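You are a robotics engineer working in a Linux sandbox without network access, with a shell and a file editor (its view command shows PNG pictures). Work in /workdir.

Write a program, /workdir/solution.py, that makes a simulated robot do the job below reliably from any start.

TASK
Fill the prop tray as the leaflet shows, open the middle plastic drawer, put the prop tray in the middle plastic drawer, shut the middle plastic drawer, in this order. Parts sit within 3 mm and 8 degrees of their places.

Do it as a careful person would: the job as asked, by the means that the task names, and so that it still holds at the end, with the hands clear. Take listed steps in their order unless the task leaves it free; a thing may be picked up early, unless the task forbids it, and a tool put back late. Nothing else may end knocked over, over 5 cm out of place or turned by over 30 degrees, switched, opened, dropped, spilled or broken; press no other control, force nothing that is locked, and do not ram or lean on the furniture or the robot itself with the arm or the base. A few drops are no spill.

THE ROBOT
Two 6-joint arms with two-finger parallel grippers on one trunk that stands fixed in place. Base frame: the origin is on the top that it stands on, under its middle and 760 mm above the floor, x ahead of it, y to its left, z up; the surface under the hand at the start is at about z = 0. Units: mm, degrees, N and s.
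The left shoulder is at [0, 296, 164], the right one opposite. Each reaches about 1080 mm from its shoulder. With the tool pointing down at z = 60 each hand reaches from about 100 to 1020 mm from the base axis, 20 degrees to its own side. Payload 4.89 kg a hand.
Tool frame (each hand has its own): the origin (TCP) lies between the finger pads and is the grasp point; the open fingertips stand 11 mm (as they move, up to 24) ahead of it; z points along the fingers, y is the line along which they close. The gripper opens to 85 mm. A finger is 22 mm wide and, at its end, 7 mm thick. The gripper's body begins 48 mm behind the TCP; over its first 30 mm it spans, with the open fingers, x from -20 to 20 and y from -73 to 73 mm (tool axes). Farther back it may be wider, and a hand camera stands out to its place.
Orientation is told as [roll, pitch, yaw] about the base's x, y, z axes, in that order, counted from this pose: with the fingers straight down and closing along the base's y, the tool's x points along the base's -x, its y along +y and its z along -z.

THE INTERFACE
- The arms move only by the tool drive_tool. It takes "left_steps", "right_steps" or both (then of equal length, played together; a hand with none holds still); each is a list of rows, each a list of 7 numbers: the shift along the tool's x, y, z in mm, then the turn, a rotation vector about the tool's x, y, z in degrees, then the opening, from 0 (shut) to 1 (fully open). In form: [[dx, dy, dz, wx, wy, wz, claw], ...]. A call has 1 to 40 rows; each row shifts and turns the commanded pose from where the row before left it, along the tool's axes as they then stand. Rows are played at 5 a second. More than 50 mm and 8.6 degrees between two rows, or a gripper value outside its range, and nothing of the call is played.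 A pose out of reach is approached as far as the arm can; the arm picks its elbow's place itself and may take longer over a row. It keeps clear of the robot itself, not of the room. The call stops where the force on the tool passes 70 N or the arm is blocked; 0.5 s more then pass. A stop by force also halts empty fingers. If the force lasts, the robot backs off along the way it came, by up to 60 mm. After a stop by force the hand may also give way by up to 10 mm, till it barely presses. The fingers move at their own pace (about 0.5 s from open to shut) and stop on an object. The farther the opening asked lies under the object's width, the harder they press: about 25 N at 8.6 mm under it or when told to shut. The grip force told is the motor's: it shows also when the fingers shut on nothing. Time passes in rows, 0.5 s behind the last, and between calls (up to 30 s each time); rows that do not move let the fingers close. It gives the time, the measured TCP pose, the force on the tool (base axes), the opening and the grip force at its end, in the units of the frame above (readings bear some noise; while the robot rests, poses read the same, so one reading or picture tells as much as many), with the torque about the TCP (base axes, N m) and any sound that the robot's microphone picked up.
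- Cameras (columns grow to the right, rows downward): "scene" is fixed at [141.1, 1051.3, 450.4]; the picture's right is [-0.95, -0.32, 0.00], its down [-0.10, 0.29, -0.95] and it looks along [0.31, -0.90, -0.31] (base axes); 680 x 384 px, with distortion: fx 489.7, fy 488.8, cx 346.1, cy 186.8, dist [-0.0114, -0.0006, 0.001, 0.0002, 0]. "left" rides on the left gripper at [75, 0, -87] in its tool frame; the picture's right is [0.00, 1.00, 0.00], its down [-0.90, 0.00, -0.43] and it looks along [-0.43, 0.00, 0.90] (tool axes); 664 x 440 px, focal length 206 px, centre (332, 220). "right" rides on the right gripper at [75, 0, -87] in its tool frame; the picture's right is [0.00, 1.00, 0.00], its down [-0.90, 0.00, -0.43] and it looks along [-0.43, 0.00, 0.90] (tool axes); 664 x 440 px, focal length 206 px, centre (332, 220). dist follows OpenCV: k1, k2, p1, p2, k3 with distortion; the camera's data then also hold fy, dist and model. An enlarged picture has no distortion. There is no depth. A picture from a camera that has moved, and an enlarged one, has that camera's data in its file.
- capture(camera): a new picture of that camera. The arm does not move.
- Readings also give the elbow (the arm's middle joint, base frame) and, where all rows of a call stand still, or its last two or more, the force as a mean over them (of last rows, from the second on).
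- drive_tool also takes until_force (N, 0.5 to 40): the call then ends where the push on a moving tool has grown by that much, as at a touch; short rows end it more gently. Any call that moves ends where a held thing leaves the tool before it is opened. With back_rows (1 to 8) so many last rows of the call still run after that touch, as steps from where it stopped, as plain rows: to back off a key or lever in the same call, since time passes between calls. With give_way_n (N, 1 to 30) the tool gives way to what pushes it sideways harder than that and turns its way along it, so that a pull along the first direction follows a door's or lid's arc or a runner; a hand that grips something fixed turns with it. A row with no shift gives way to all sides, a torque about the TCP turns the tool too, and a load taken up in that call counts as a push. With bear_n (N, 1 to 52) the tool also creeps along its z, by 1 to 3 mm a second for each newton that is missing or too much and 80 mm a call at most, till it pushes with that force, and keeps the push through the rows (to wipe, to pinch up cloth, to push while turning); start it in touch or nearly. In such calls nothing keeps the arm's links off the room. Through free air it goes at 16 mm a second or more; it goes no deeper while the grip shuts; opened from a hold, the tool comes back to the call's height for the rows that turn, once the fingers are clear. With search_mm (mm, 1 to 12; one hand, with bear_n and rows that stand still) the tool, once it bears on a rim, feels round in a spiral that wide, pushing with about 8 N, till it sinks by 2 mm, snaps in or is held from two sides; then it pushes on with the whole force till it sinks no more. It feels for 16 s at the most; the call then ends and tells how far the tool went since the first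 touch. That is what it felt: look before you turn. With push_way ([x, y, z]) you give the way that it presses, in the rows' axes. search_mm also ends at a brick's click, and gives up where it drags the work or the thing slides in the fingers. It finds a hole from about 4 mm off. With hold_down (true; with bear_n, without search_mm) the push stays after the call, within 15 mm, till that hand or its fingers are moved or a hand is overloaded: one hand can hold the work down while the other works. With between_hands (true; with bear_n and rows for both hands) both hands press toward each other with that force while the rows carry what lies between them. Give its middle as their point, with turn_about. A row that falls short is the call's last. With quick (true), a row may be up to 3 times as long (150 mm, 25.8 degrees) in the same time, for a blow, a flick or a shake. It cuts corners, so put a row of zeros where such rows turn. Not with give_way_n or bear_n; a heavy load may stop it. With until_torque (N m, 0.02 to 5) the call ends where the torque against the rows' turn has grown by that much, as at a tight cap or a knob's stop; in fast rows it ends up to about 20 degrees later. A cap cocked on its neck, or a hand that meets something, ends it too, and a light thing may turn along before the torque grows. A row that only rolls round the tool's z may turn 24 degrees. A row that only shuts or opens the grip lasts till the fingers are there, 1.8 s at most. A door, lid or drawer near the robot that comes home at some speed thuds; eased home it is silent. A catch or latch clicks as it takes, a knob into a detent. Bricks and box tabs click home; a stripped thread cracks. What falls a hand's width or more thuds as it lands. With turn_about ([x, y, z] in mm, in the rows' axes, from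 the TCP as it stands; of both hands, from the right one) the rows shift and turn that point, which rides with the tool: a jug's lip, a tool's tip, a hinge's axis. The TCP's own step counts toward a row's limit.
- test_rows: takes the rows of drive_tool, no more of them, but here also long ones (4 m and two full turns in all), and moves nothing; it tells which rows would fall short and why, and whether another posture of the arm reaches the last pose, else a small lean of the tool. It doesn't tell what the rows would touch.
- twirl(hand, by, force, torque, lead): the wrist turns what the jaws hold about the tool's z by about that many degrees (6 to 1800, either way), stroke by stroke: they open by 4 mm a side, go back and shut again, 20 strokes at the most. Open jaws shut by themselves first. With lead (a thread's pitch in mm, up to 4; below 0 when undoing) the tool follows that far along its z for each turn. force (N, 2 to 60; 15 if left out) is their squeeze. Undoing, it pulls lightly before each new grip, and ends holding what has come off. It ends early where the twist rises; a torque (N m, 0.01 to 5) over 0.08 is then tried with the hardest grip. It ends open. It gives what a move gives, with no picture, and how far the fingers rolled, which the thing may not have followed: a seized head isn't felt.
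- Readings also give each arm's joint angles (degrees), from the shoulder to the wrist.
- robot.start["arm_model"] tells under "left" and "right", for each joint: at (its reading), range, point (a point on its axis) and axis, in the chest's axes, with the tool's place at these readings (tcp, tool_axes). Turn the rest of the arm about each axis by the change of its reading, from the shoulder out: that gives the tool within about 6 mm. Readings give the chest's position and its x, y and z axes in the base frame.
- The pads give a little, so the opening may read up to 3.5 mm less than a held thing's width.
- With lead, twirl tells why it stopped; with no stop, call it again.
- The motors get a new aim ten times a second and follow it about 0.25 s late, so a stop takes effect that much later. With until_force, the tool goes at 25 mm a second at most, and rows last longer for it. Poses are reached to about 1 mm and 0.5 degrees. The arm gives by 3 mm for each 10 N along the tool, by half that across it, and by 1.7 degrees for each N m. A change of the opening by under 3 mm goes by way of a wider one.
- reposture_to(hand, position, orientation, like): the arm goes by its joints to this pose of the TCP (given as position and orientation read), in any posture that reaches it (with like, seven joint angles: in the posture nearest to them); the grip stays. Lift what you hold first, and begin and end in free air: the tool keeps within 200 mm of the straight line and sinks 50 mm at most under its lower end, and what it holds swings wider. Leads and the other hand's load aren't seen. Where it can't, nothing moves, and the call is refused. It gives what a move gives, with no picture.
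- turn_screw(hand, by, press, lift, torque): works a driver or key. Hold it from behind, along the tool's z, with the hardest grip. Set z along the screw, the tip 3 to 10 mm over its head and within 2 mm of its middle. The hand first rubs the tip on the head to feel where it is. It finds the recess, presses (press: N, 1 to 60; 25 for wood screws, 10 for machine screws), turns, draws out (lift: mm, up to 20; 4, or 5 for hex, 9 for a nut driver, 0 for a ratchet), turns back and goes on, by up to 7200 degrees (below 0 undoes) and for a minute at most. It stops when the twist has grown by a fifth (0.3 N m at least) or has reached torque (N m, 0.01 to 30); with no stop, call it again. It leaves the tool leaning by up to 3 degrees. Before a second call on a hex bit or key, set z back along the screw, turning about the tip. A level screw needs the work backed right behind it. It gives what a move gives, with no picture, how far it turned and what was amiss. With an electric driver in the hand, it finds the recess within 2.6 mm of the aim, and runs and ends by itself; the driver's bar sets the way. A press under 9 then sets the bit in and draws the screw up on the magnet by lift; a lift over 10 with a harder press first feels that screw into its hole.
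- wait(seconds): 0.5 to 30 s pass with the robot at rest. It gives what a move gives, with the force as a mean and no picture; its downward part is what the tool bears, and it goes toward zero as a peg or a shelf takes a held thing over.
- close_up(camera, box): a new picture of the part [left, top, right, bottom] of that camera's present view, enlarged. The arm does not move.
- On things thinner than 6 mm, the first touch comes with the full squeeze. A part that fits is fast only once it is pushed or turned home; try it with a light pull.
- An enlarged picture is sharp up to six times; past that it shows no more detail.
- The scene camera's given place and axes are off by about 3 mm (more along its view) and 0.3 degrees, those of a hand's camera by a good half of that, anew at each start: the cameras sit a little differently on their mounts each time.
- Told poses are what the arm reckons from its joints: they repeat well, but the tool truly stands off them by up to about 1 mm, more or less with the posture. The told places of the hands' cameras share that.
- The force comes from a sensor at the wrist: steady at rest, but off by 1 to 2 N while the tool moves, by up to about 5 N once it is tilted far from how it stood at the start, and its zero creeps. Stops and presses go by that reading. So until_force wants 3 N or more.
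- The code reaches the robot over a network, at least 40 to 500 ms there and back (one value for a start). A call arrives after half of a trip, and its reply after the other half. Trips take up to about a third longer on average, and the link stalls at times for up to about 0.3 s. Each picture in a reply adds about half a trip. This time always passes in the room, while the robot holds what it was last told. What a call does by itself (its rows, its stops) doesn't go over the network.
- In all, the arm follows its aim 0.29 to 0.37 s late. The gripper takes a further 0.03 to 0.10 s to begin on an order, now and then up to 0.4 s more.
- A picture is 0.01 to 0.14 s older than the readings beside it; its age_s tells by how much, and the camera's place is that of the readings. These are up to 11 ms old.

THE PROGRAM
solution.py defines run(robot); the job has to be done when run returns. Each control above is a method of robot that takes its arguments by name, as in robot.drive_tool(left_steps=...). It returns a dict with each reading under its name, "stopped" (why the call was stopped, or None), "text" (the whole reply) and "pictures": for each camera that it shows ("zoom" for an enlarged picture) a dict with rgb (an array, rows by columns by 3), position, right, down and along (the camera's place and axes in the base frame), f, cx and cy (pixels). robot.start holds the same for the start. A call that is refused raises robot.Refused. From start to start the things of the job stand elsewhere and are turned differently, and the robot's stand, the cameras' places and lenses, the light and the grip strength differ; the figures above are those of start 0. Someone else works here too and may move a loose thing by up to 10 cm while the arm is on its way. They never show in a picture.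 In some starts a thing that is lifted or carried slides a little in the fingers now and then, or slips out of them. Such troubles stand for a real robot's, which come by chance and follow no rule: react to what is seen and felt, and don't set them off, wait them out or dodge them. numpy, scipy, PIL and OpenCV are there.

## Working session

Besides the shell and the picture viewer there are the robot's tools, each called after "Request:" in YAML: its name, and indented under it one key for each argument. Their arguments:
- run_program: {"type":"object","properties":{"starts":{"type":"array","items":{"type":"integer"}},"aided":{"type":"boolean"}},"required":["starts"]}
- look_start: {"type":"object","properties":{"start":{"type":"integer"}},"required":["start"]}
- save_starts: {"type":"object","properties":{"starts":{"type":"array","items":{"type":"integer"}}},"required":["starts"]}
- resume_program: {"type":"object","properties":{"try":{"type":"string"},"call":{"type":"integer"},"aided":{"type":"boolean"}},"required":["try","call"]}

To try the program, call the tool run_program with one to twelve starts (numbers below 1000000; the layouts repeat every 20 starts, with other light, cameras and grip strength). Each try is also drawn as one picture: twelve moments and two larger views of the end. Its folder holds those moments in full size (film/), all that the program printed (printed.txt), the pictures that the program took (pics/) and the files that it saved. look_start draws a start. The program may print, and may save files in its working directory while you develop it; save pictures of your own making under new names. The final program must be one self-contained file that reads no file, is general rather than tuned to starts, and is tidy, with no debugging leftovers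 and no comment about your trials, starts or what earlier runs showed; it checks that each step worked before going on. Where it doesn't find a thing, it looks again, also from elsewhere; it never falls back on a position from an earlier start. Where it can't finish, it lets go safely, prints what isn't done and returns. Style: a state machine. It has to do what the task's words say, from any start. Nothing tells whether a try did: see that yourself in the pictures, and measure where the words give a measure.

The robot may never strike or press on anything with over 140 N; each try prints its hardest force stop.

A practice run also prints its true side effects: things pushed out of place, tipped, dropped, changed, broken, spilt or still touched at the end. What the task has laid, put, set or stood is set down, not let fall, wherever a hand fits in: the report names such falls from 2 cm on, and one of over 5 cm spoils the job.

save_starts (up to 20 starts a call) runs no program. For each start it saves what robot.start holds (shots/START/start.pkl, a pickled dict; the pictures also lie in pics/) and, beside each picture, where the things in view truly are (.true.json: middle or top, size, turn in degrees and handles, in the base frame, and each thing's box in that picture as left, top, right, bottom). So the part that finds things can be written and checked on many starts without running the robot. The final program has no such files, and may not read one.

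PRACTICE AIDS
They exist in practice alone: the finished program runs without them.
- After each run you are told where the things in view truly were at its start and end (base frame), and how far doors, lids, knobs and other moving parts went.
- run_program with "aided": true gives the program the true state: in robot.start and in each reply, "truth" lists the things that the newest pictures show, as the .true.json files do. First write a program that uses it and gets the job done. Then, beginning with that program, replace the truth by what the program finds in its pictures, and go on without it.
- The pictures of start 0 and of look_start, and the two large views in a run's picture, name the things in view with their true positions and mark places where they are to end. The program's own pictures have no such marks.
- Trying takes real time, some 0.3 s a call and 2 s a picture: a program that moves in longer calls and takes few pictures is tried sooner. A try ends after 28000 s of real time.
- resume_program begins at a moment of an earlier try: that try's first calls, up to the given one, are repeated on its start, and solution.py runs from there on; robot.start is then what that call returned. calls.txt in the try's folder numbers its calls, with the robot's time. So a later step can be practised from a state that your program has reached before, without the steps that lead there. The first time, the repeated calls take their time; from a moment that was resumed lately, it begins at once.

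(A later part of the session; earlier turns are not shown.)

```bash
cd /workdir && sed -n 520,1040p src/50_job.py
```

```text
        thing = self.sight(kind, grasp.thing)
        if thing is not None and max(apart(thing, grasp.thing), askew(thing, grasp.thing)) > 8:
            self.stray = kind, thing
            return State.PICK
        self.missed.append(grasp.thing @ grasp.tool)
        self.lost[self.place], self.stray = grasp.thing[:3, 3], None
        if thing is None:
            raise Trouble(f"the {kind.name} is not where it was")
        pose = thing @ grasp.tool
        rig.opening[hand] = grasp.gap
        self.expect_free(rig.move(hand, backed_off(pose, 90), 3))
        if kind.size[2] < 5:
            felt = self.touch_down(pose)
            if felt > 5:
                raise Trouble("something is in the way of the fingertips")
            thing = shift(z=felt + 0.3 + tip_reach(grasp.width) - tip_reach(grasp.gap)) @ thing
            rig.move(hand, thing @ grasp.tool)
        else:
            self.feel_to(pose)
        rig.grip(hand, 0)
        if not max(grasp.width - 6, 1.5) < rig.gap(hand) < grasp.width + (2.2 if min(kind.size) < 20 else 5):
            raise Trouble(f"the fingers did not close on the {kind.name}")
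        self.grasp = replace(grasp, thing=thing, tool=inverse(thing) @ rig.pose(hand))
        self.missed.pop()
        del self.lost[self.place]
        self.expect_free(rig.move(hand, shift(z=12) @ pose, 6))
        self.expect_free(rig.move(hand, backed_off(shift(z=12) @ pose, 110)))
        self.expect_held()
        if grasp.direct and self.is_due():
            return State.PLACE
        return State.HAND_OVER if kind.size[2] < 5 else State.SET_ASIDE

    def tool_in_part(self):
        """Look how the part sits in the fingers now.  Returns the tool's pose in its frame."""
        rig, kind, tool = self.rig, self.grasp.kind, self.grasp.tool
        view = rig.look(self.hand, bounds(kind, rig.pose(self.hand) @ inverse(tool), 12))
        thing = view.tool @ inverse(tool)
        if kind in DIVIDERS:
            fit = max((fit_outline([view], kind.hulls, "redness", thing @ shift(x), (10, 0.3, 0, 0, 0, 0.3), 5,
                                   within=0.6) for x in (0, 9, -9, 18, -18)), key=lambda fit: min(fit.support, 0.85))
        else:
            fit = fit_part([view], kind, thing, (4, 1, 1, 0, 1, 4))
            if fit.support > 0.6 and abs((fit.pose - thing)[2, 3]) > 4.5:
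                return inverse(fit.pose) @ view.tool
            fit = fit_part([view], kind, thing, (4, 1, 0, 0, 0, 4))
        print("   held", kind.name, np.round([*(inverse(thing) @ fit.pose)[:3, 3], *rotation_of(inverse(thing) @ fit.pose), fit.support, fit.seen], 2))
        slide = inverse(thing) @ fit.pose if fit.support > 0.5 else np.eye(4)
        along = tool[:3, 0] @ slide[:3, 3]
        if kind not in DIVIDERS and abs(along) < 2:  # hardly more than the picture is sure of
            along *= 0.4
        return inverse(shift(*along * tool[:3, 0]) @ turn(z=yaw_of(slide))) @ tool

    def put_in_place(self):
        grasp, kind, rig, hand, scene = self.grasp, self.grasp.kind, self.rig, self.hand, self.scene
        way = self.way_to_tray(grasp, rig.aim[hand])
        if way is None:
            raise Trouble(f"no way to the tray with the {kind.name}")
        route, place = way
        self.expect_free(rig.follow(hand, route))
        self.locate_tray([bounds(kind, rig.pose(hand) @ inverse(grasp.tool), 3)])
        self.expect_free(rig.move(hand, shift(z=62) @ scene.tray @ place @ grasp.tool))
        self.expect_held()
        tool = self.tool_in_part()
        if kind in DIVIDERS:
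            self.slot_in(scene.tray @ place, tool)
        else:
            pose = scene.tray @ shift(y=self.place.offset) @ place @ shift(-kind.settle) @ tool
            pose = self.clear_of_dividers(pose, rig.gap(hand) + 3.3)
            self.come_down(pose, (26, 9))
            self.set_down(pose)
        scene.filled[self.place] = np.eye(4)
        return State.INSPECT

    def clear_of_dividers(self, pose, gap):
        """The pose, raised until the sloping backs of fingers that are so far apart keep off the dividers."""
        lowest = self.scene.tray[2, 3] + 24.8 - 1.27 * max(0, (CELL_WIDTH - gap) / 2 - 8.2)
        return shift(z=max(0, lowest + tip_reach(self.place.kind.width) - pose[2, 3])) @ pose

    def slot_in(self, target, tool):
        """Dip one end of a divider into its slot, slide it against the wall, level it and push it home."""
        rig, hand = self.rig, self.hand
        way = np.sign(tool[0, 0])
        corner = shift(way * self.grasp.kind.size[0] / 2, 0, -10)
        dip = way * np.degrees(7 / self.grasp.kind.size[0])

        def pose(back, height, lean, aside=0.0):
            return target @ corner @ shift(-way * back, aside, height) @ turn(y=lean) @ inverse(corner) @ tool

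        self.come_down(pose(2, 0, dip), (45, 33))
        for aside in (0, 1.3, -1.3):
            self.feel_to(pose(2, 24, dip, aside), force=10)
            if not rig.move(hand, pose(2, 15, dip, aside), 2, until_force=4):
                break
        else:
            raise Trouble("the divider does not find its slot")
        self.expect_free(rig.move(hand, pose(0.7, 14.7, dip, aside), 1))
        self.expect_free(rig.move(hand, pose(-0.5, 14.4, dip, aside), 1))
        self.feel_to(pose(-0.8, 8, dip, aside), 1.5, 5)
        rig.move(hand, pose(-0.3, -2, 0, aside), 1.2, until_force=6)
        depth = (rig.pose(hand) - pose(0, 0, 0))[2, 3]
        print("   depth", round(depth, 2), aside)
        if depth > 8:
            raise Trouble("the divider does not go into its slots")
        self.let_go(10)
        if abs(depth) > 1.2:  # it may have slid in the fingers
            top = target @ tips_on(self.place.kind, tool)
            rig.grip(hand, 0)
            depth = self.touch_down(top, 8)
            print("   tamped", round(depth, 2))
            self.expect_free(rig.move(hand, shift(z=50) @ top))
            if depth > 1.5:
                self.lost[self.place] = target[:3, 3]
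                raise Trouble("the divider does not go home")

    def lift_in_cell(self, pose):
        """Grip a toy over the dividers and lift it a little.  Returns the pose in which it was gripped."""
        pose = self.clear_of_dividers(pose, CELL_WIDTH)
        self.bring(self.hand, shift(z=62) @ pose, self.place.kind.width + 6)
        self.come_down(pose, (26, 0))
        self.rig.grip(self.hand, self.place.kind.width - 5)
        self.expect_free(self.rig.move(self.hand, shift(z=4) @ pose, 2))
        return pose

    def adjust(self):
        """Take hold of a toy that lies off its place, and shift it there."""
        self.nudges[self.place] += 1
        target, miss = self.scene.tray @ self.place.pose, self.scene.filled[self.place]
        tool = self.handier(target, tool_on(self.place.kind, 0))
        print("   adjust", self.place.kind.name, np.round([*miss[:2, 3], yaw_of(miss)], 1))
        if self.place.kind is BAR:
            self.drag(target @ miss @ tips_on(BAR, tool), target @ tips_on(BAR, tool))
        else:
            start = self.lift_in_cell(target @ miss @ tool)
            end = at_height(target @ shift(y=self.place.offset) @ tool, start[2, 3])
            self.come_down(end, (4,))
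            self.set_down(end)
        return State.INSPECT

    def roll_back(self):
        """With the fingertips on its top, roll a round toy back to its place."""
        kind, target = self.place.kind, self.scene.tray @ self.place.pose
        self.nudges[self.place] += 1
        start = self.handier(target, self.scene.filled[self.place] @ tips_on(kind, tool_on(kind, 90)))
        self.drag(target @ start, target @ shift(y=-2 * start[1, 3]) @ start)
        return State.INSPECT

    # ---- the drawer

    def drawer_tool(self, point, reach, gap, twists):
        """A hand that can go with this point of the drawer all the way, and its pose with the drawer shut."""
        options = []
        for hand in HANDS:
            room = self.free_room(hand, gap, without=("handle", "drawer"))
            for slope, skew, twist in itertools.product((20, 30, 40, 50), range(-40, 41, 10), twists):
                tool = point @ turn(y=slope) @ turn(z=skew) @ turn(y=-90) @ DOWN @ turn(z=twist) @ shift(z=-reach)
                least = min(room.clearance(self.scene.cabinet @ shift(-out) @ tool @ shift(z=-back))
                            for out, back in ((5, 0), (0, 40), (70, 0), (140, 0), (TRAVEL, 0), (TRAVEL, 40)))
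                if least > 4:
                    options.append((2 * slope + abs(skew) - min(least, 20), hand, tool))
        if not options:
            raise Trouble("the drawer is out of reach")
        return min(options, key=lambda option: option[0])[1:]

    def open_drawer(self):
        rig = self.rig
        self.locate_cabinet()
        hand, tool = self.drawer_tool(PULL_POINT, 17, 38, (90, -90))
        start = self.scene.cabinet @ shift(-self.scene.drawer_out) @ tool
        self.bring(hand, start @ shift(z=-40), 38)
        self.feel_to(start)
        rig.grip(hand, 0)
        stopped = "the fingers did not close on the drawer's handle alone"
        if 3 < rig.gap(hand) < 15:
            stopped = rig.glide(hand, [self.scene.cabinet @ shift(-TRAVEL, 0, -0.5) @ tool], 5, until_force=15)
            self.scene.drawer_out = self.scene.pulled_out(rig.pose(hand) @ inverse(tool))
        rig.grip(hand, 38)
        self.expect_free(rig.move(hand, rig.aim[hand] @ shift(z=-40)) or stopped)
        return State.STOW

    def locate_drawer(self):
        """Look into the open drawer.  Returns where it stands."""
        drawer = self.scene.cabinet @ shift(-self.scene.drawer_out)
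        self.hover(apply(drawer, [(35, 0, 330)]), yaw_of(drawer) + np.array([0, 30, -30]))
        fit = fit_outline([self.rig.look(self.hand)], (DRAWER_RIM, HANDLE), "pale", drawer, reach=20,
                          hidden=[apply(self.scene.cabinet, box((-25, 330), (-135, 135), (0, 287)))])
        print("   drawer", np.round([*(inverse(drawer) @ fit.pose)[:2, 3], yaw_of(inverse(drawer) @ fit.pose), fit.support], 2))
        seen = fit.support > 0.5
        self.scene.drawer_out = self.scene.pulled_out(fit.pose) if seen else self.handle_out()
        if self.scene.drawer_out < TRAVEL - 10 or not seen:
            raise Trouble("the drawer is not open")
        return fit.pose

    def handle_out(self):
        """How far the middle handle stands out from the others, seen from straight over them."""
        self.locate_cabinet()
        cabinet, expected = self.scene.cabinet, self.scene.drawer_out
        view = self.rig.look(self.hand, apply(cabinet, box((-expected - 50, 20), (-60, 60), (176,))))
        outs = np.arange(-10, expected + 40, 0.25)
        lines = apply(cabinet, box(HANDLE[:, 0].min() - outs, (-4, 0, 4), (176,))).reshape(len(outs), 3, 3)
        plastic = np.median(view.sample(view.paint("pale"), view.project(lines)), axis=1) > 0.5
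        print("   handle out", outs[plastic.argmin()])
        return max(0.0, outs[plastic.argmin()])

    def stow(self):
        """Carry the tray into the drawer, if possible with the toys that roll at the front, within reach."""
        rig, scene, drawer = self.rig, self.scene, self.locate_drawer()
        body = balls(box(np.linspace(-92, 92, 7), np.linspace(-74, 74, 6), (15, 40)), 15)
        for spin, hand in itertools.product((90, -90), (self.hand, OTHER[self.hand])):
            tool = tool_on_tab(spin)
            end = drawer @ TRAY_STOWED @ turn(z=-spin)
            above = shift(*-28 * drawer[:2, 0], 85) @ end
            lookout = self.over_tray(lean_and_twist(scene.tray @ tool)[1])
            room = self.free_room(hand, 6, load=moved(inverse(tool), body))
            route = room.route(shift(z=20) @ scene.tray @ tool, above @ tool)
            if (route and self.can_bring(hand, lookout)
                    and self.free_room(hand, 22, without=("drawer",)).allows([scene.tray @ tool, end @ tool], 3)):
                break
        else:
            raise Trouble("no hand can take the tray to the drawer")
        if self.grip_tray(hand, tool):
            self.carry_tray([shift(z=20) @ rig.aim[hand], *route], end)
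        return State.INSPECT

    def grip_tray(self, hand, tool):
        """Look at the tray and take it by its tab, unless it has been moved.  Returns whether it is held."""
        rig, scene, planned = self.rig, self.scene, self.scene.tray
        self.bring(hand, self.over_tray(lean_and_twist(planned @ tool)[1]))
        self.locate_tray()
        if amiss(inverse(planned) @ scene.tray, 4, 2):
            return False
        rig.opening[hand], pose = 20, scene.tray @ tool
        self.expect_free(rig.move(hand, shift(z=40) @ pose, 12))
        self.come_down(pose, (15, 0))
        rig.grip(hand, 0)
        if not 3 < rig.gap(hand) < 10:
            raise Trouble("the fingers did not close on the tray's tab")
        return True

    def carry_tray(self, route, end):
        """Take the tray along a route and set it down at the end pose, or back where it stood if it meets something."""
        rig, scene, hand = self.rig, self.scene, self.hand
        tool = inverse(scene.tray) @ rig.pose(hand)
        stopped = rig.glide(hand, route, 5)
        if not stopped:
            carried = rig.pose(hand) @ inverse(tool)
            fit = fit_tray([rig.look(hand)], carried, self.tall_toys(carried), (0.5, 3, 8, 3, 0, 0.5))
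            print("   carried", np.round([*(inverse(carried) @ fit.pose)[:3, 3], *rotation_of(inverse(carried) @ fit.pose), fit.support, fit.seen], 2))
            if fit.support > 0.7:
                tool = inverse(fit.pose) @ rig.pose(hand)
            route.append(shift(z=72) @ end @ tool)
            stopped = rig.glide(hand, [route[-1], shift(z=18) @ end @ tool], 5, until_force=5)
        if stopped and rig.holds(hand):
            rig.glide(hand, route[np.argmin([apart(pose, rig.pose(hand)) for pose in route])::-1], 5)
        elif length((rig.pose(hand) - end @ tool)[:2, 3]) < 35:
            scene.tray, self.stowed = end, True
        if rig.holds(hand):
            rig.move(hand, shift(z=-5) @ scene.tray @ tool, 1, until_force=4)
        print("   stowed", (inverse(end @ tool) @ rig.pose(hand))[:3, 3])
        self.let_go(12)
        self.expect_free(stopped)

    def shut_drawer(self):
        """Push the drawer home with shut fingers, so slowly that nothing in it rolls."""
        rig = self.rig
        hand, tool = self.drawer_tool(PUSH_POINT, tip_reach(0), 0, (0, 90, -90, 180))
        self.bring(hand, self.scene.cabinet @ shift(-self.scene.drawer_out) @ tool @ shift(z=-40), 0)
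        tries = min(self.visits[State.SHUT], 3)
        for out, step in ((max(self.scene.drawer_out - 8, 14), 2), (14, 4), (-0.5 - 1.5 * tries, 1)):
            stopped = rig.glide(hand, [self.scene.cabinet @ shift(-out) @ tool], step, until_force=8)
            if stopped:
                break
        self.scene.drawer_out = self.scene.pulled_out(rig.pose(hand) @ inverse(tool))
        print("   pushed", (inverse(self.scene.cabinet) @ rig.pose(hand) @ inverse(tool))[:3, 3])
        self.expect_free(rig.move(hand, rig.pose(hand) @ shift(z=-50)))
        self.scene.drawer_out = self.handle_out()
        if self.scene.drawer_out > 0.3 + tries:
            raise Trouble("the drawer is not shut")
        self.shut = True
        return State.WITHDRAW

    # ---- when things go wrong, and the end

    def recover(self):
        """Get the hand clear, and choose where to take up the job again."""
        rig, hand = self.rig, self.hand
        if self.grasp is not None:
            if rig.holds(hand):
                self.expect_free(rig.move(hand, backed_off(rig.pose(hand), 110), 6))
                return State.SET_ASIDE
            self.lost[self.place], self.grasp = rig.pose(hand)[:3, 3], None
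        self.stray = None
        rig.grip(hand, max(rig.gap(hand) + 4, 8))
        back = rig.pose(hand) @ shift(z=-40 * (rig.pose(hand)[2, 3] < 250))
        rig.glide(hand, [back, at_height(back, max(back[2, 3], 100))], until_force=15)
        self.turn_wrist(hand, False)
        if self.stowed:
            return State.SHUT if self.visits[State.SHUT] or self.visits[State.RECOVER] > 2 else State.INSPECT
        return State.INSPECT if self.lost and self.failed not in (State.SURVEY, State.INSPECT) else State.SURVEY

    def search(self):
        """Look from three sides for a part that has fallen or lies amiss; by the cabinet, look under it."""
        scene, kind, views = self.scene, self.place.kind, []
        spot = shift(*self.lost.pop(self.place)[:2])
        twist = lean_and_twist(self.rig.pose(self.hand))[1]
        for side in (-1, 0, 1):
            if scene.under_cabinet(apply(spot, upright((0, 40)))):
                self.bring_camera([spot @ turn(z=yaw_of(scene.cabinet) + side * skew) @ sloped(slope) @ shift(z=-220)
                                   for slope in (35, 45) for skew in (30, 15, 0)])
            else:
                bearing = spot @ turn(z=40 * self.visits[State.SEARCH] + 120 * side)
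                self.hover(apply(bearing, box((70,), (0,), (200, 290, 380))),
                           twist + np.array([0, 60, -60, 120, -120, 180]))
            views.append(self.rig.look(self.hand, apply(spot, upright((0, 170)))))
        rack = fit_outline(views, RACK_BODY, "wood", scene.rack, reach=12)
        print("   rack", np.round([*(rack.pose - scene.rack)[:2, 3], rack.support, rack.seen], 2))
        if rack.support > 0.5 and rack.seen > 0.3:
            scene.move_rack(rack.pose)
        parts = [*scene.settled_parts(), *((kind, apply(pose, kind.body)) for pose in scene.spares)]
        screens = [*scene.screens(), *(hull for other, hull in parts if other.paint == kind.paint)]
        self.stray = find_stray(views, kind, spot[:3, 3], scene.tray, screens,
                                [apply(scene.tray, TAB_BODY), *(hull for _, hull in parts)])
        for view in scene.views:
            view.open &= ~view.cover([upright((0, 150))], spot)
        scene.views = scene.views[:8] + scene.views[8:][-9:] + views
        if self.stray is None:
            return State.SURVEY
        target = scene.tray @ self.place.pose
        miss = inverse(target) @ nearest_turn(*self.stray, target)
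        if (self.stray[0] is not kind or abs(miss[2, 3]) > 3 or miss[2, 2] < 0.99
                or amiss(miss, *((2, 2) if kind in DIVIDERS else (15, 25)))):
            return State.PICK
        scene.filled[self.place], self.stray = miss, None
        return self.go_on()

    def draw_out(self):
        """Pinch the end of a part under the cabinet and draw it forward.  Flatter fingers get deeper under it."""
        rig, (kind, thing), cabinet = self.rig, self.stray, self.scene.cabinet
        self.lost[self.place] = thing[:3, 3]
        x, y, _ = np.array(kind.size) / 2
        edge, corners = (apply(inverse(cabinet) @ thing, frame((-x, x), (-y, y), 0, count)) for count in (60, 2))
        end = np.sort(corners[:, 0])[1]
        slope, depth, pull = (22.5, min(end + 10, 33), 40) if end > 10 else (43, min(end + 14, 15), 70)
        if end > depth:
            raise Trouble(f"the {kind.name} lies too far under the cabinet")
        sides = edge[edge[:, 0] < depth + 3, 1]
        gap, tips = min(np.ptp(sides) + 7, FULL_GAP), cabinet @ shift(depth, sides.min() + np.ptp(sides) / 2, 10)
        pose, steep = (tips @ sloped(angle) @ shift(z=-tip_reach(gap)) for angle in (slope, 43))
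        out = shift(*-pull * cabinet[:3, 0])
        above = shift(z=70) @ out @ pose @ shift(z=-40)
        hand = max(HANDS, key=lambda hand: self.free_room(hand, gap).clearance(out @ steep))
        print("   draw", hand, slope, round(end, 1), round(gap))
        self.turn_wrist(hand, slope < 40)
        self.bring(hand, above, gap)
        self.come_down(out @ pose, (10, 5))
        rig.move(hand, shift(z=-4) @ out @ pose, 0.3, until_force=4)
        pose = at_height(pose, rig.pose(hand)[2, 3] + slope / 25)
        rig.move(hand, shift(z=2) @ out @ pose)
        self.feel_to(shift(*UP - 8 * cabinet[:3, 0]) @ pose, 2, 10)
        rig.move(hand, pose, 0.6, until_force=8)
        print("   short by", (inverse(cabinet) @ (pose - rig.pose(hand)))[:3, 3])
        if apart(pose, rig.pose(hand)) > max(2, depth - end - 4):
            raise Trouble(f"the fingers do not get round the {kind.name}")
        rig.grip(hand, kind.width - 4)
        rig.move(hand, shift(z=2) @ out @ pose, 2, until_force=15)
        self.lost[self.place] = (thing + rig.pose(hand) - pose)[:3, 3]
        rig.grip(hand, gap)
        self.feel_to(above, force=10)
        self.turn_wrist(hand, False)
        return State.SEARCH

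    def slide_clear(self):
        """Slide a flat part to where the fingers can get round it."""
        (kind, thing), scene = self.stray, self.scene
        self.lost[self.place], self.stray = thing[:3, 3], None
        fittings, (x, y, _) = scene.fittings(), np.array(kind.size) / 2
        edge = balls(frame((-x, x), (-y, y), 0, 13), 0)
        tries = self.visits[State.SLIDE_CLEAR]  # each try presses elsewhere, and every fourth makes room instead
        presses = itertools.product((0, 0.6, -0.6), np.roll((0, 0.4, -0.4, 0.8, -0.8), 1 - tries), (0, 180, 90, 270))
        tools = [tips_on(kind, flat(along * x, across * y, spin) @ DOWN) for across, along, spin in presses]
        distances = (5, 10, 20, 35, 55, 80, 110) if tries % 4 else ()
        for far, bearing in itertools.product(distances, yaw_of(thing) + np.arange(0, 360, 30)):
            way = [thing, *straight(thing, shift(*apply(turn(z=bearing), (far, 0, 0))) @ thing, 5)]
            if (leeway(fittings, edge, way) < min(leeway(fittings, edge, way[:1]), 1) - 1
                    or scene.crowding(apply(way[-1], edge[:, :3]), bounds(kind, thing, 4)) > 2
                    or not any(cost < 190 for cost, _ in self.grasps(kind, way[-1]))):
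                continue
            for tool, hand in itertools.product(tools, (self.hand, OTHER[self.hand])):
                poses = [pose @ tool for pose in way]
                if (leeway(fittings, hand_balls(0), poses) > 1.5 and self.free_room(hand, 0).allows(poses)
                        and self.can_bring(hand, poses[0] @ shift(z=-60), 0)):
                    print("   slide", far, round(bearing), np.round(tool[:2, 3]))
                    self.hand = hand
                    self.drag(poses[0], poses[-1])
                    return State.INSPECT
        return self.make_room(kind, thing)

    def make_room(self, kind, thing):
        """Choose what has to give way to a part that can neither be gripped nor slid."""
        scene = self.scene
        if lies_over(scene.tray, thing[:3, 3], 106, 88):
            place = scene.in_the_way(kind, thing) or scene.in_the_way(kind, thing, DIVIDERS, 45)
            if place is not None:
                toy = scene.in_the_way(place.kind, scene.tray @ place.pose) if place.kind in DIVIDERS else None
                self.place = toy or place
                return State.UNLOAD
        elif lies_over(scene.tray, thing[:3, 3], 135, 117):
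            return State.MOVE_TRAY
        raise Trouble(f"the {kind.name} cannot be got at")

    def unload(self):
        """Take a part out of the tray again that leaves the fingers no room."""
        kind, thing = self.place.kind, self.scene.tray @ self.place.pose @ self.scene.filled[self.place]
        print("   unload", kind.name)
        if kind in DIVIDERS:
            del self.scene.filled[self.place]
            self.stray = kind, thing
            return State.PICK
        pose = self.lift_in_cell(thing @ self.handier(thing, tool_on(kind, 0)))
        del self.scene.filled[self.place]
        self.grasp = Grasp(self.hand, kind, thing, inverse(thing) @ pose, kind.width, kind.width + 6)
        self.rig.grip(self.hand, 0)
        self.expect_free(self.rig.move(self.hand, backed_off(pose, 110), 8))
        self.expect_held()
        return State.SET_ASIDE

    def move_tray(self):
        """Slide the tray a little way off what leaves the hand no room, or off a part that is wedged against it."""
        rig, scene = self.rig, self.scene
        if self.stray:
            self.lost[self.place], self.stray = self.stray[1][:3, 3], None
        edge, tab = apply(scene.tray, frame((-106, 106), (-88, 88), 5, 20)), apply(scene.tray, TAB_BODY)
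        ways = [shift(*apply(turn(z=bearing), (far, 0, 0))) for far in (12, 30) for bearing in range(0, 360, 20)]
        ways = [way for way in ways if scene.crowding(apply(way, edge), tab) < 3]
        if not ways:
            raise Trouble("the tray has no room to give way")
        if self.elbow_room(scene.tray) < CRAMPED:
            way = max(ways, key=lambda way: min(self.elbow_room(way @ scene.tray), 3 * CRAMPED))
        else:
            way = max(ways, key=lambda way: length((way @ scene.tray)[:2, 3] - self.lost[self.place][:2]))
        if self.grip_tray(self.hand, self.handier(scene.tray, tool_on_tab(90))):
            rig.glide(self.hand, [way @ rig.aim[self.hand]], 3, until_force=8)
            scene.tray = way @ scene.tray
            self.let_go(12)
        return State.INSPECT

    def meetings(self):
        """Poses in which one hand shows a toppled divider to the other, with the grasp in which that one takes it."""
        grasp, kind, taker = self.grasp, self.place.kind, OTHER[self.hand]
        for x, y, yaw, flip, spin in itertools.product((400, 330, 470), (0, -80, 80), (0, 25, -25), (0, 180), (0, 180)):
            shown = flat(x, y, yaw + 90 - 90 * SIDE[self.hand], 150) @ turn(x=-45)
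            pose, thing = shown @ turn(z=flip) @ grasp.tool, shown @ turn(x=90)
            held_at = (inverse(thing) @ pose)[0, 3]
            yield pose, Grasp(taker, kind, thing, tool_on(kind, spin, held_at - np.copysign(48, held_at)), 3, 24)

    def hand_over(self):
        """Pass a divider that is held by its edges to the other hand, which takes it by its faces."""
        rig, giver, load = self.rig, self.hand, self.grasp.load
        for pose, grasp in self.meetings():
            end, room = grasp.thing @ grasp.tool, self.room(grasp.hand, grasp.gap, other_at=pose)
            if (self.free_room(grasp.hand, grasp.gap).allows([end])
                    and self.room(giver, load=load).allows([pose, pose @ shift(z=-90)])
                    and self.room(giver, load=load).route(rig.aim[giver], pose)
                    and room.route(rig.aim[grasp.hand], end @ shift(z=-80))):
                break
        else:
            raise Trouble("the hands cannot meet")
        self.travel(giver, pose, load)
        rig.grip(grasp.hand, grasp.gap)
        self.travel(grasp.hand, end @ shift(z=-80))
        stopped = rig.move(grasp.hand, end, 5, until_force=5)
        if not stopped:
            rig.grip(grasp.hand, 0)
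        if rig.holds(grasp.hand) and rig.gap(grasp.hand) < 6:
            self.hand, self.grasp = grasp.hand, grasp
        idle = OTHER[self.hand]
        rig.grip(idle, 32)
        self.expect_free(rig.move(idle, rig.aim[idle] @ shift(z=-90), 10))
        self.park(idle)
        if self.hand == giver:
            raise Trouble("the other hand did not get the divider")
        return State.SET_ASIDE

    def set_aside(self):
        """Lay a part that is held awkwardly on a free spot, from where it can be taken properly."""
        grasp, kind = self.grasp, self.grasp.kind
        room = self.free_room(self.hand, grasp.width + 10, load=grasp.load)
        plain = [(self.free_room(hand, kind.width + 6), tool_on(kind, spin)) for hand in HANDS for spin in (0, 180)]
        proper = [hold for hold in plain if self.placings(*hold)] or plain
        spots = self.scene.free_spots(max(kind.size[0] / 2 + 15, 60), self.rig.pose(self.hand)[:3, 3],
                                      [*self.lost.values(), *(pose[:3, 3] for pose in self.missed)])
        for spot, extra in itertools.product(spots, (0, 45, -45, 90, -90)):
            thing = flat(*spot[:2], yaw_of(grasp.thing) + extra, kind.size[2] / 2)
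            pose = thing @ RIGHTING.get(kind, np.eye(4)) @ grasp.tool
            if (room.allows([pose, shift(z=75) @ pose], 25)
                    and any(other.allows([thing @ tool, shift(z=110) @ thing @ tool], 25) for other, tool in proper)
                    and room.route(self.rig.aim[self.hand], shift(z=75) @ pose)):
                self.travel(self.hand, shift(z=75) @ pose, grasp.load)
                self.missed.append(pose)
                self.come_down(pose, (30,))
                self.missed.pop()
                self.set_down(shift(z=-4) @ pose if kind in STRIPS else pose, 12)
                if kind is self.place.kind and self.is_due():
                    self.stray = kind, thing
                    return State.PICK
                self.lost[self.place] = spot
                return State.INSPECT
        raise Trouble(f"no free spot for the {kind.name}")

    def withdraw(self):
        """Put down what may still be held, and take the hands away."""
        if self.rig.holds(self.hand):
            self.rig.move(self.hand, at_height(self.rig.aim[self.hand], 20), 4, until_force=4)
            self.let_go(8)
        for hand in (self.hand, OTHER[self.hand]):
            self.park(hand)
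        return State.END


def run(robot):
    Job(robot).run()
```

```bash
cd /workdir && cat dev/t79.py && cat dev/fake.py && cat dev/replay.py | head -60
```

```text
exec(open('/workdir/dev/vz.py').read())
from PIL import Image
def tall(tray): return [apply(tray@pl.pose,1.1*pl.kind.points) for pl in LEAFLET if pl.kind.size[2]>35]
ims=[]
for f in sorted(_g.glob('runs/*/views.pkl')):
    run=f.split('/')[1]
    if int(run[:3])<36: continue
    for n,p in views(run).items():
        if not p['who'].endswith('carry_tray'): continue
        t=[t for t in p['truth'] or [] if t['name']=='prop tray']
        if not t: continue
        v=mkview(p); t=t[0]
        c=min((v.tool@inverse(tool_on_tab(s)) for s in (90,-90)),key=lambda c:abs(wrap(yaw_of(c)-t['yaw'])))
        fits=[fit_tray([v],c@shift(z=-d),tall(c@shift(z=-d)),(0.5,3,8,3,0,0.5)) for d in (0,8,16,24)]
        b=max(fits,key=lambda f:f.support); err=apply(b.pose,(0,0,28))-t['centre']; slid=t['centre'][2]-28-c[2,3]
        if abs(slid)>3 or length(err)>3 or b.support<.8: print(run,n,'slid %.0f tilt'%slid,t['tilt'],'err',err,[round(f.support,2) for f in fits],round(b.seen,2),rotation_of(inverse(c)@b.pose)[0].round(1))
        if run=='068_start4154': ims.append(draw(v,[(TRAY_BODY,b.pose)],(np.clip(v.rgb,0,1)*255).astype('u1')))
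V=views('068_start4154'); vs=[mkview(V[k]) for k in (328,330,332,334,338,340,342,344)]; v=mkview(V[409])
for part in (vs,vs+[v],[v],[vs[i] for i in (0,1,4,5)]+[v]):
    c=find_cabinet(part); print(None if c is None else six(inverse(V[409]['cabinet'])@c))
    if c is not None:
        f=fit_outline([v],CABINET_BODY,'white',c,reach=25,hidden=[apply(c,box((-205,20),(-122,122),(184,)))]); print('  ',six(inverse(V[409]['cabinet'])@f.pose),f.support)
ims.append(draw(v,[(CABINET_BODY,f.pose)],(np.clip(v.rgb,0,1)*255).astype('u1')))
Image.fromarray(np.hstack(ims)).save('v/a.png')
exec(open('/workdir/dev/opt.py').read())
class Fake:
    Refused=RuntimeError
    def __init__(s,n): s.start=pickle.load(open(f'/workdir/shots/{n%20}/start.pkl','rb'))
_LEAF={}
def leaflet_of(n):
    import os
    if not _LEAF and os.path.exists('/workdir/dev/leaf.pkl'): _LEAF.update(pickle.load(open('/workdir/dev/leaf.pkl','rb')))
    if n not in _LEAF:
        for f in sorted(_g.glob('/workdir/runs/*/views.pkl'))[::-1]:
            if int(f.split('start')[1].split('/')[0])%20==n:
                L=[p['leaflet'] for p in pickle.load(open(f,'rb')).values() if p.get('leaflet') is not None and p['leaflet'][0,3]<1500]
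                if L: _LEAF[n]=L[0]; pickle.dump(_LEAF,open('/workdir/dev/leaf.pkl','wb')); break
    return _LEAF.get(n,flat(2000,0,0))
def fakejob(n):
    j=Job(Fake(n)); T=shot_truth(n); j.scene.cabinet=cabpose(T); j.scene.leaflet=leaflet_of(n); j.scene.tray=in_tray(T)[0]
    j.rig.pose=lambda hand:REST[hand]
    return j,T
exec(open('/workdir/dev/fake.py').read())
import re
def job_at(run,n):
    """an offline Job as it stood at call n of a run"""
    s=int(run.split('start')[1]); j=Job(Fake(s)); V=views(run)
    ks=[k for k in V if k<=n]; p=V[ks[-1]]
    c=j.scene; c.cabinet,c.leaflet,c.tray=p['cabinet'],p['leaflet'],p['tray']; j.place=LEAFLET[p['place'] or 0]
    c.views=[mkview(V[k]) for k in ks if V[k]['who'].split('/')[-1]=='survey' and V[k]['f']<210][-4:]; c.rack=find_rack(c.views); c.filled={LEAFLET[i]:np.eye(4) for i in p.get('filled') or []}
    R=dict(j.rig.reading)
    for l in open(f'/workdir/runs/{run}/log.txt'):
        m=re.match(r'#(\d+) \S+ \S+ ([lr]) n\d+ (\{.*?\})? *(\[.*?\]) (\[.*?\]).*gap (\S+)',l)
        if m and int(m[1])<=n:
            h={'l':'left','r':'right'}[m[2]]; R[h+'_position']=eval(m[4]); R[h+'_orientation']=eval(m[5]); R[h+'_finger_gap']=float(m[6]); j.hand=h
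    j.rig.reading=R; j.rig.aim={h:j.rig.pose(h) for h in HANDS}
    return j,V
def why(room,pose):
    po=room.arm.posture(pose)
    if po is None: return 'out of reach'
    (arm,travel),hand=po,moved(pose,room.hand); body=np.vstack([hand,arm+(0,0,0,5)])
    return dict(travel=round(travel),other=round(spacing(body,room.other_arm)-20),self=round(min(spacing(hand,arm[6:]),spacing(arm[:6],arm[14:]))),low=round((arm[:6,2]-arm[:6,3]).min()-CLUTTER_TOP),solids=[round(s.spacing(body)) for s in room.solids])
```

```bash
cd /workdir && cat src/30_arm.py src/40_rig.py src/45_scene.py
```

```text
# ---------------------------------------------------------------- the arms and what they keep clear of

def cross(a, b):
    return np.array([a[1] * b[2] - a[2] * b[1], a[2] * b[0] - a[0] * b[2], a[0] * b[1] - a[1] * b[0]])


def balls(points, radius):
    """Rows of x, y, z and radius."""
    return np.column_stack([points, np.broadcast_to(radius, len(points))])


def moved(pose, spheres):
    return balls(apply(pose, spheres[:, :3]), spheres[:, 3])


def hand_balls(gap):
    """The gripper with its camera, in the tool's frame."""
    half, tip, knuckle = gap / 2, tip_reach(gap), -68 - gap / 4
    finger = [(7, half + 3.5, tip - 4, 4), (4, half + 6.5, tip - 13, 7), (4, half + 6.5, tip - 27, 7),
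              (8, half + 8, tip - 47, 12), (6, half + 22, tip - 50, 10),
              (5, half / 2 + 41, (tip - 50 + knuckle) / 2, 11), (3, 54 + gap / 12, knuckle, 13)]
    body = [(0, -18, -78, 27), (0, 18, -78, 27), (0, 0, -118, 41), (0, 0, -150, 41), (0, 0, -182, 42),
            (0, 0, -214, 42), (82, 0, -101, 24), (52, 0, -116, 14), (-42, 0, -96, 20), (-42, 0, -116, 20)]
    return np.array([(a * x, b * y, z, r) for x, y, z, r in finger for a in (-1, 1) for b in (-1, 1)] + body)


class Arm:
    """One arm, worked out as a right arm (the left one is its mirror image)."""

    def __init__(self, model, chest):
        points = np.array(model["point"]) + chest
        across = np.array(model["axis"][1])
        self.base = points[0]
        self.mirror = np.array([1.0, -np.sign(self.base[1]), 1.0])
        sideways = (points - self.base) @ across
        planar = points - np.outer(sideways, across)
        self.shoulder_side, self.elbow_side, self.wrist_side = np.abs(sideways[[1, 3, 5]])
        self.upper, self.fore = length(planar[3] - planar[1]), length(planar[4] - planar[3])
        to_tcp = np.array(model["tcp"]) + chest - points[5]
        self.wrist, self.tool = abs(to_tcp @ model["axis"][5]), abs(to_tcp @ model["axis"][6])
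        self.limits = np.delete(np.array(model["range"], float), 2, axis=0) + (2, -2)
        self.limits[2], self.limits[4] = (10, 159), (20, 145)  # short of stretching out and of folding up
        self.flipped = False  # whether the wrist stands over a level tool, instead of hanging under it

    def posture(self, pose):
        """The arm as balls with its tool at this pose, and the least travel left in a joint; None if out of reach."""
        x, z = pose[:3, 0] * self.mirror, pose[:3, 2] * self.mirror
        hub = (pose[:3, 3] - self.base) * self.mirror - self.tool * z
        radius = np.hypot(hub[0], hub[1])
        if radius < self.wrist_side + 30:
            return None
        pan = np.arctan2(hub[1], hub[0]) - np.arcsin(self.wrist_side / radius)
        out, side = np.array([np.cos(pan), np.sin(pan), 0.0]), np.array([-np.sin(pan), np.cos(pan), 0.0])
        link = unit(cross(side, z) if self.flipped else cross(z, side))
        wrist = hub - self.wrist * link
        r, h = wrist @ out, wrist[2]
        cosine = (r * r + h * h - self.upper ** 2 - self.fore ** 2) / (2 * self.upper * self.fore)
        if abs(cosine) > 1:
            return None
        bend = np.arccos(cosine)
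        lean = np.arctan2(r, h) - np.arctan2(self.fore * np.sin(bend), self.upper + self.fore * cosine)
        joints = np.degrees([pan, lean, bend, lean + bend + np.arctan2(link[2], link @ out),
                             np.arccos(z @ side), np.arctan2(cross(link, -x) @ z, link @ -x)])
        travel = min((joints - self.limits[:, 0]).min(), (self.limits[:, 1] - joints).min())
        elbow = self.upper * (np.sin(lean) * out + np.cos(lean) * UP)
        knee = r * out + h * UP + self.elbow_side * side
        chain = np.vstack([
            balls([hub, hub - 22 * z, (hub + wrist) / 2, wrist - 20 * link, (wrist + knee) / 2, knee - 20 * side], 50),
            balls(np.linspace(knee, elbow + self.elbow_side * side, 8), (46, 46, 46, 46, 46, 46, 52, 70)),
            balls(np.linspace(elbow, 0 * UP, 6) + self.shoulder_side * side, (78, 58, 58, 58, 58, 78)),
            balls([0 * UP, -100 * UP], 78)])
        return balls(chain[:, :3] * self.mirror + self.base, chain[:, 3]), travel


def spacing(first, second):
    """The least room between two sets of balls."""
    return (np.linalg.norm(first[:, None, :3] - second[:, :3], axis=2) - first[:, 3:] - second[:, 3]).min()


class Solid:
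    """A convex obstacle."""
    FACETS = np.array([unit(v) for v in itertools.product(range(-2, 3), repeat=3) if 2 in np.abs(v)])

    def __init__(self, points, pose=np.eye(4)):
        self.normals = np.vstack([self.FACETS, ConvexHull(points).equations[:, :3]]) @ pose[:3, :3].T
        self.offsets = (apply(pose, points) @ self.normals.T).max(axis=0)

    def distances(self, points):
        return (points @ self.normals.T - self.offsets).max(axis=1)

    def spacing(self, spheres):
        return (self.distances(spheres[:, :3]) - spheres[:, 3]).min()


def leeway(solids, spheres, poses):
    """The least room between any of the solids and these balls at any of the poses."""
    spheres = np.vstack([moved(pose, spheres) for pose in poses])
    return min(solid.spacing(spheres) for solid in solids)


CAMERA_POSTS = {"post": box((50, 225), (-780, -600), (0, 530)),  # they stand by the robot's trunk
                "mast": box((-200, 15), (-25, 25), (0, 900)),
                "foot": np.vstack([box((-200, 68), (-28, 28), (0, 86)), box((-35, 35), (-50, 50), (0, 48))])}
CLUTTER_TOP = 68.0  # nothing loose on the table is higher
NO_LOAD = np.zeros((0, 4))


def lean_and_twist(pose):
    """A tool's pose as a turn about the upright, followed by a lean (a rotation vector)."""
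    axis = cross(-UP, pose[:3, 2])
    lean = unit(axis) * np.degrees(np.arctan2(length(axis), -pose[2, 2]))
    return lean, yaw_of(turn(*-lean) @ pose @ DOWN)


def shares(rows, ease=0):
    """How much of a way is done after each row; easing in and out takes so many rows more."""
    count = int(max(np.ceil(rows), 1)) + ease
    paces = np.minimum(np.minimum(np.arange(count) + 1, count - np.arange(count)), ease + 1)
    return np.cumsum(paces) / paces.sum()


def blend(start, goal, share):
    return shift(*(goal - start)[:3, 3] * share) @ start @ turn(*rotation_of(inverse(start) @ goal) * share)


def straight(start, goal, step=30.0, angle=7.0):
    """Poses from start (left out) to goal."""
    return [blend(start, goal, share) for share in shares(max(apart(start, goal) / step, askew(start, goal) / angle))]


def swing(start, goal, centre, long_way):
    """Poses that lead round a centre from start (left out) to goal, easing in and out."""
    ends = []
    for pose in (start, goal):
        x, y, _ = pose[:3, 3] - centre
        lean, twist = lean_and_twist(pose)
        ends.append(np.array([np.hypot(x, y), np.arctan2(y, x), pose[2, 3], twist, *lean]))
    change = ends[1] - ends[0]
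    change[3] = wrap(change[3]) - long_way * np.copysign(360, wrap(change[3]))
    far = length(change[:3] * (1, max(ends[0][0], ends[1][0]), 1))
    poses = []
    for share in shares(max(far / 40, (abs(change[3]) + length(change[4:])) / 8), 1):
        radius, bearing, z, twist, *lean = ends[0] + share * change
        poses.append(shift(centre[0] + radius * np.cos(bearing), centre[1] + radius * np.sin(bearing), z)
                     @ turn(*lean) @ turn(z=twist) @ DOWN)
    return poses


class Room:
    """Tells where one hand may be, with its fingers as they stand and what it holds, and finds it a way."""

    def __init__(self, arm, other_arm, solids, gap=FULL_GAP, load=NO_LOAD):
        self.arm, self.other_arm, self.solids = arm, other_arm, list(solids)
        self.hand = np.vstack([hand_balls(gap), load])

    def lowest(self, pose):
        return (self.hand[:, :3] @ pose[2, :3] - self.hand[:, 3]).min() + pose[2, 3]

    def raised(self, pose, floor):
        return shift(z=max(0.0, floor - self.lowest(pose))) @ pose

    def clearance(self, pose):
        """The least room round hand and arm; the arm is asked for more, since it is known less well."""
        posture = self.arm.posture(pose)
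        if posture is None:
            return -np.inf
        (arm, travel), hand = posture, moved(pose, self.hand)
        body = np.vstack([hand, arm + (0, 0, 0, 5)])
        return min(3 * travel, spacing(body, self.other_arm) - 20, spacing(hand, arm[6:]), spacing(arm[:6], arm[14:]),
                   (arm[:6, 2] - arm[:6, 3]).min() - CLUTTER_TOP, *(solid.spacing(body) for solid in self.solids))

    def allows(self, poses, margin=8.0, floor=-np.inf):
        return all(self.lowest(pose) >= floor and self.clearance(pose) >= margin for pose in poses)

    def route(self, start, goal, floor=CLUTTER_TOP):
        """Poses that lead up, over and down from start to goal, as low as there is room; None if there are none."""
        if self.clearance(goal) < 0:
            return None
        tightest = min(self.clearance(start), self.clearance(goal), 24.0)
        margin = max(min(tightest / 2, tightest - 2), -15.0)
        twists = [lean_and_twist(pose)[1] for pose in (start, goal)]
        detours = [[]] + [[flat(x, np.copysign(y, self.arm.base[1]), twist) @ DOWN for twist in twists]
                          for x, y in ((360, 170), (420, 0))]
        for stops, extra in itertools.product(detours, (6, 60, 140, 240, 330)):
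            corners = [self.raised(pose, floor + extra) for pose in (start, *stops, goal)]
            path, descent = straight(start, corners[0]), straight(corners[-1], goal)
            if not self.allows(path + descent, margin):
                continue
            for a, b in zip(corners, corners[1:]):
                legs = (swing(a, b, self.arm.base, long_way) for long_way in (False, True))
                leg = next((leg for leg in legs if self.allows(leg, margin, floor)), None)
                if leg is None:
                    break
                path += leg
            else:
                return path + descent
        return None


# ---------------------------------------------------------------- driving the robot

class Rig:
    """The robot, with its latest readings."""

    def __init__(self, robot):
        self.robot, self.reading = robot, robot.start
        self.arms = {hand: Arm(robot.start["arm_model"][hand], robot.start["chest position"]) for hand in HANDS}
        self.mount = dict.fromkeys(HANDS, Fit(MOUNT, 0.4, 0.0))
        self.gains = {hand: white_balance(robot.start["pictures"][hand]) for hand in HANDS}
        self.aim = {hand: self.pose(hand) for hand in HANDS}  # the commanded pose, as far as it can be reckoned
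        self.doubt = dict.fromkeys(HANDS, 1.0)                # the variance of its position
        self.opening = dict.fromkeys(HANDS, FULL_GAP)

    def pose(self, hand):
        pose = shift(*self.reading[hand + "_position"])
        pose[:3, :3] = Rotation.from_euler("xyz", self.reading[hand + "_orientation"], degrees=True).as_matrix()
        return pose @ DOWN

    def gap(self, hand):
        return float(np.clip(self.reading[hand + "_finger_gap"], 0, FULL_GAP))

    def holds(self, hand):
        return self.gap(hand) > self.opening[hand] + 1.5

    def follow(self, hand, poses, **options):
        """Play a path.  Returns why it was stopped, or None."""
        rows, at = [], self.aim[hand]
        for pose in poses:  # the robot rounds each row, so the next one makes up for that
            step = inverse(at) @ pose
            way, twist = np.round(step[:3, 3], 1), np.round(rotation_of(step), 2)
            rows.append([*way.tolist(), *twist.tolist(), self.opening[hand] / FULL_GAP])
            at = at @ shift(*way) @ turn(*twist)
        for first in range(0, len(rows), 40):
            self.reading = self.robot.drive_tool(**{hand + "_steps": rows[first:first + 40]}, **options)
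            if self.reading["stopped"]:
                break
        self._reckon(hand, self.pose(hand) if "bear_n" in options else poses[-1])
        return self.reading["stopped"]

    def _reckon(self, hand, goal):
        """The joints stick and slip round the commanded pose: making up for all of that would only double it."""
        pose = self.pose(hand)
        print("     off", np.round([*(pose - goal)[:3, 3], *rotation_of(pose @ inverse(goal))], 1))
        if self.reading["stopped"] or apart(pose, goal) > 6:
            self.aim[hand], self.doubt[hand] = pose, 0.05
            return
        doubt = self.doubt[hand] + 0.005 + (0.002 * apart(self.aim[hand], goal)) ** 2
        share = doubt / (doubt + 0.12)
        self.aim[hand], self.doubt[hand] = blend(goal, pose, 0.15), doubt * (1 - share)
        self.aim[hand][:3, 3] = blend(goal, pose, share)[:3, 3]

    def move(self, hand, goal, step=15.0, **options):
        return self.follow(hand, straight(self.aim[hand], goal, step, min(step, 7.0)), **options)

    def glide(self, hand, poses, step=10.0, **options):
        """Play a path slowly, easing to a halt at its corners and wherever a call has to end."""
        path = [self.aim[hand]] + poses
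        legs = [np.hstack([(b - a)[:3, 3], 4 * rotation_of(b @ inverse(a))]) / step for a, b in zip(path, poses)]
        marks = np.cumsum([0] + [length(leg) for leg in legs])
        corners = (mark for mark, a, b in zip(marks[1:], legs, legs[1:]) if unit(a) @ unit(b) < 0.8)
        halts = [0, *(mark for mark in corners if 0.5 < mark < marks[-1] - 0.5), marks[-1]]
        for begin, end in zip(halts, halts[1:]):
            cuts = np.linspace(begin, end, int((end - begin) / 36) + 2)
            for a, b in zip(cuts, cuts[1:]):
                places = np.interp(a + (b - a) * shares(b - a, 3), marks, np.arange(len(path)) * (1 - 1e-9))
                if self.follow(hand, [blend(path[int(at)], path[int(at) + 1], at % 1) for at in places], **options):
                    return self.reading["stopped"]
        return None

    def rest(self, hand, rows=2, **options):
        self.follow(hand, [self.aim[hand]] * rows, **options)

    def grip(self, hand, gap):
        self.opening[hand] = float(np.clip(gap, 0, FULL_GAP))
        self.rest(hand)

    def reposture(self, hand, goal, flipped):
        """Go to a pose by the joints, with the wrist flipped or not."""
        angles = Rotation.from_matrix((goal @ DOWN)[:3, :3]).as_euler("xyz", degrees=True)
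        self.reading = self.robot.reposture_to(hand=hand, position=goal[:3, 3].tolist(), orientation=angles.tolist(),
                                               like=[0, 0, 0, 90, *((-20, -40) if flipped else (90, 50)), 0])
        self.aim[hand], self.arms[hand].flipped = self.pose(hand), self.reading[hand + "_joint angles"][5] < 0

    def look(self, hand, points=None):
        """A view from a hand's camera, enlarged to the given points if there are any."""
        if self.opening[hand] == FULL_GAP and self.mount[hand].support < 0.7:
            self._calibrate(hand)
        if points is not None:
            local = apply(inverse(self.pose(hand) @ MOUNT), points)
            pixels = np.clip(LENS_CENTRE + LENS_F * local[:, :2] / np.maximum(local[:, 2:], 1), 0, 2 * LENS_CENTRE)
            share = max(((np.ptp(pixels, axis=0) / 2 + 6) / LENS_CENTRE).max(), 1 / 5)
            if share < 0.9:
                half = LENS_CENTRE * share
                middle = np.clip((pixels.min(axis=0) + pixels.max(axis=0)) / 2, half, 2 * LENS_CENTRE - half)
                part = [int(round(v)) for v in (*(middle - half), *(middle + half))]
                return self._view(hand, self.robot.close_up(camera=hand, box=part)["pictures"]["zoom"])
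        return self._view(hand, self.robot.capture(camera=hand)["pictures"][hand])

    def _calibrate(self, hand):
        """Learn where the camera sits, unless the open fingers were made out better before another background."""
        fit = fit_mount(self.robot.close_up(camera=hand, box=FINGER_BOX)["pictures"]["zoom"], self.gains[hand])
        print("   mount", hand, np.round([*(fit.pose - MOUNT)[:3, 3], fit.support], 2))
        best = max(fit, self.mount[hand], key=lambda fit: fit.support)
        self.mount[hand] = Fit(best.pose, best.support + 0.02, best.seen)

    def _view(self, hand, picture):
        return View(picture, self.mount[hand].pose, self.gap(hand), self.gains[hand])


# ---------------------------------------------------------------- what is known of the table

@dataclass(frozen=True, eq=False)
class Place:
    """Where the leaflet has a part, in the tray's frame."""
    kind: Kind
    x: float
    y: float
    offset: float = 0.0  # a part that can roll only one way is aimed so far the other way

    @property
    def pose(self):
        return shift(self.x, self.y, TRAY_FLOOR + self.kind.size[2] / 2)


LEAFLET = (Place(LONG, -41, 28.8), Place(LONG, -41, -28.8),
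           Place(SHORT, 64, -28.8),
           Place(EGGPLANT, -41, 0), Place(PEPPER, -41, 57.6), Place(CARROT, -41, -57.6),
           Place(BAR, 64, 0), Place(POD, 64, 57.6), Place(LEMON, 64, -57.6, 0.9))


class Scene:
    """Where the things have been seen, and the room that they leave."""

    def __init__(self):
        self.views = []   # of the whole table
        self.cabinet = self.leaflet = self.rack = self.tray = None
        self.drawer_out = 0.0
        self.stock = {}   # kind: poses of the loose parts
        self.spares = []  # poses of the doubles that are left alone
        self.filled = {}  # place: how the part lies in it

    def furniture(self):
        """The tall obstacles, by name."""
        solids = {name: Solid(points) for name, points in CAMERA_POSTS.items()}
        if self.leaflet is not None:
            solids["leaflet"] = Solid(LEAFLET_STAND, self.leaflet)
        if self.cabinet is not None:
            drawer = self.cabinet @ shift(-self.drawer_out)
            solids.update(cabinet=Solid(CABINET_SHELL, self.cabinet), handle=Solid(HANDLE, drawer),
                          low_handle=Solid(LOW_HANDLE, self.cabinet), top_handle=Solid(TOP_HANDLE, self.cabinet))
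            if self.drawer_out > 5:
                solids["drawer"] = Solid(np.vstack([DRAWER_RIM, DRAWER_RIM - 66 * UP]), drawer)
        return solids

    def pulled_out(self, drawer):
        """How far a drawer in this pose is open."""
        return max(0.0, -(inverse(self.cabinet) @ drawer)[0, 3])

    def move_rack(self, pose):
        for kind in DIVIDERS:
            self.stock[kind] = [pose @ inverse(self.rack) @ divider for divider in self.stock.get(kind, [])]
        self.rack = pose

    def unfilled(self):
        return [place for place in LEAFLET if place not in self.filled]

    def settled_parts(self):
        """The kinds and hulls of the parts in the tray and in the rack."""
        parts = [(place.kind, self.tray @ place.pose @ miss) for place, miss in self.filled.items()]
        parts += [(kind, pose) for kind in DIVIDERS for pose in self.stock.get(kind, [])]
        return [(kind, apply(pose, kind.body)) for kind, pose in parts]

    def fittings(self):
        """The low obstacles whose shape is known: the tray and the rack, with what is in them."""
        return [Solid(*RACK_BODY, self.rack @ shift(z=-2)), *(Solid(hull) for _, hull in self.settled_parts()),
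                *(Solid(wall, self.tray) for wall in (*TRAY_WALLS, TAB_BODY))]

    def in_the_way(self, kind, pose, kinds=BULKY, reach=25.0):
        """The place of a part of these kinds that leaves the fingers no room at a part in this pose, or None."""
        middle = apply(pose, box(np.linspace(-0.3, 0.3, 5) * kind.size[0], (0,), (0,)))
        room = {place: Solid(place.kind.body, self.tray @ place.pose).distances(middle).min()
                for place in self.filled if place.kind in kinds}
        return min((place for place in room if room[place] < reach + kind.width / 2), key=room.get, default=None)

    def screens(self):
        """Hulls of what hides or mimics the parts: the cabinet, the leaflet and the blocks under the cabinet."""
        blocks = [apply(self.cabinet, box((-8, 60), (side * 78, side * 160), (0, 30))) for side in (-1, 1)]
        return [apply(self.cabinet, CABINET_SHELL), apply(self.leaflet, LEAFLET_STAND), *blocks]

    def under_cabinet(self, points):
        x, y, _ = apply(inverse(self.cabinet), points).T
        return bool(np.any((x > 22) & (np.abs(y) < 90)))

    def crowding(self, points, taken):
        """How many of these points may meet unknown things; `taken` is the hull of the part that is wanted."""
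        free = points[:, 2] > CLUTTER_TOP
        free |= lies_over(self.rack, points, 84, 78) | lies_over(self.tray, points, 124, 106)
        known = [(taken, -np.inf), (apply(self.rack, box((-72, 72), (-66, 66), (0, 33))), 35),
                 (apply(self.tray, box((-109, 109), (-91, 91), (0, 40))), 57)]
        for view in self.views:
            pixels = view.project(points)
            free |= view.sample(view.paint("table") & view.open, pixels) > 0.5
            for hull, top in known:
                polygon = cv2.convexHull(view.project(hull).astype(np.float32))
                free |= (points[:, 2] > top) & [cv2.pointPolygonTest(polygon, tuple(at), False) > 0 for at in pixels]
        return int(np.sum(~free))

    def free_spots(self, radius, near, taken):
        """Points with bare table all round them, the nearest first, and none by the points that are `taken`."""
        votes = np.zeros(GRID.shape[:2])
        for view in self.views:
            steepness = view.pose[2, 3] / np.linalg.norm(GRID - view.pose[:3, 3], axis=2)
            votes += steepness ** 6 * view.sample(view.open * (view.paint("table") - 0.7), view.project(GRID + 5 * UP))
        votes[lies_over(self.tray, GRID, 110, 92)] = 0
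        for point in taken:
            votes[lies_over(shift(*point), GRID, 50, 50)] = 0
        space = ndimage.distance_transform_edt(votes > 0.01) * CELL
        return sorted(GRID[::3, ::3][space[::3, ::3] > radius], key=lambda spot: length(spot - near))
```

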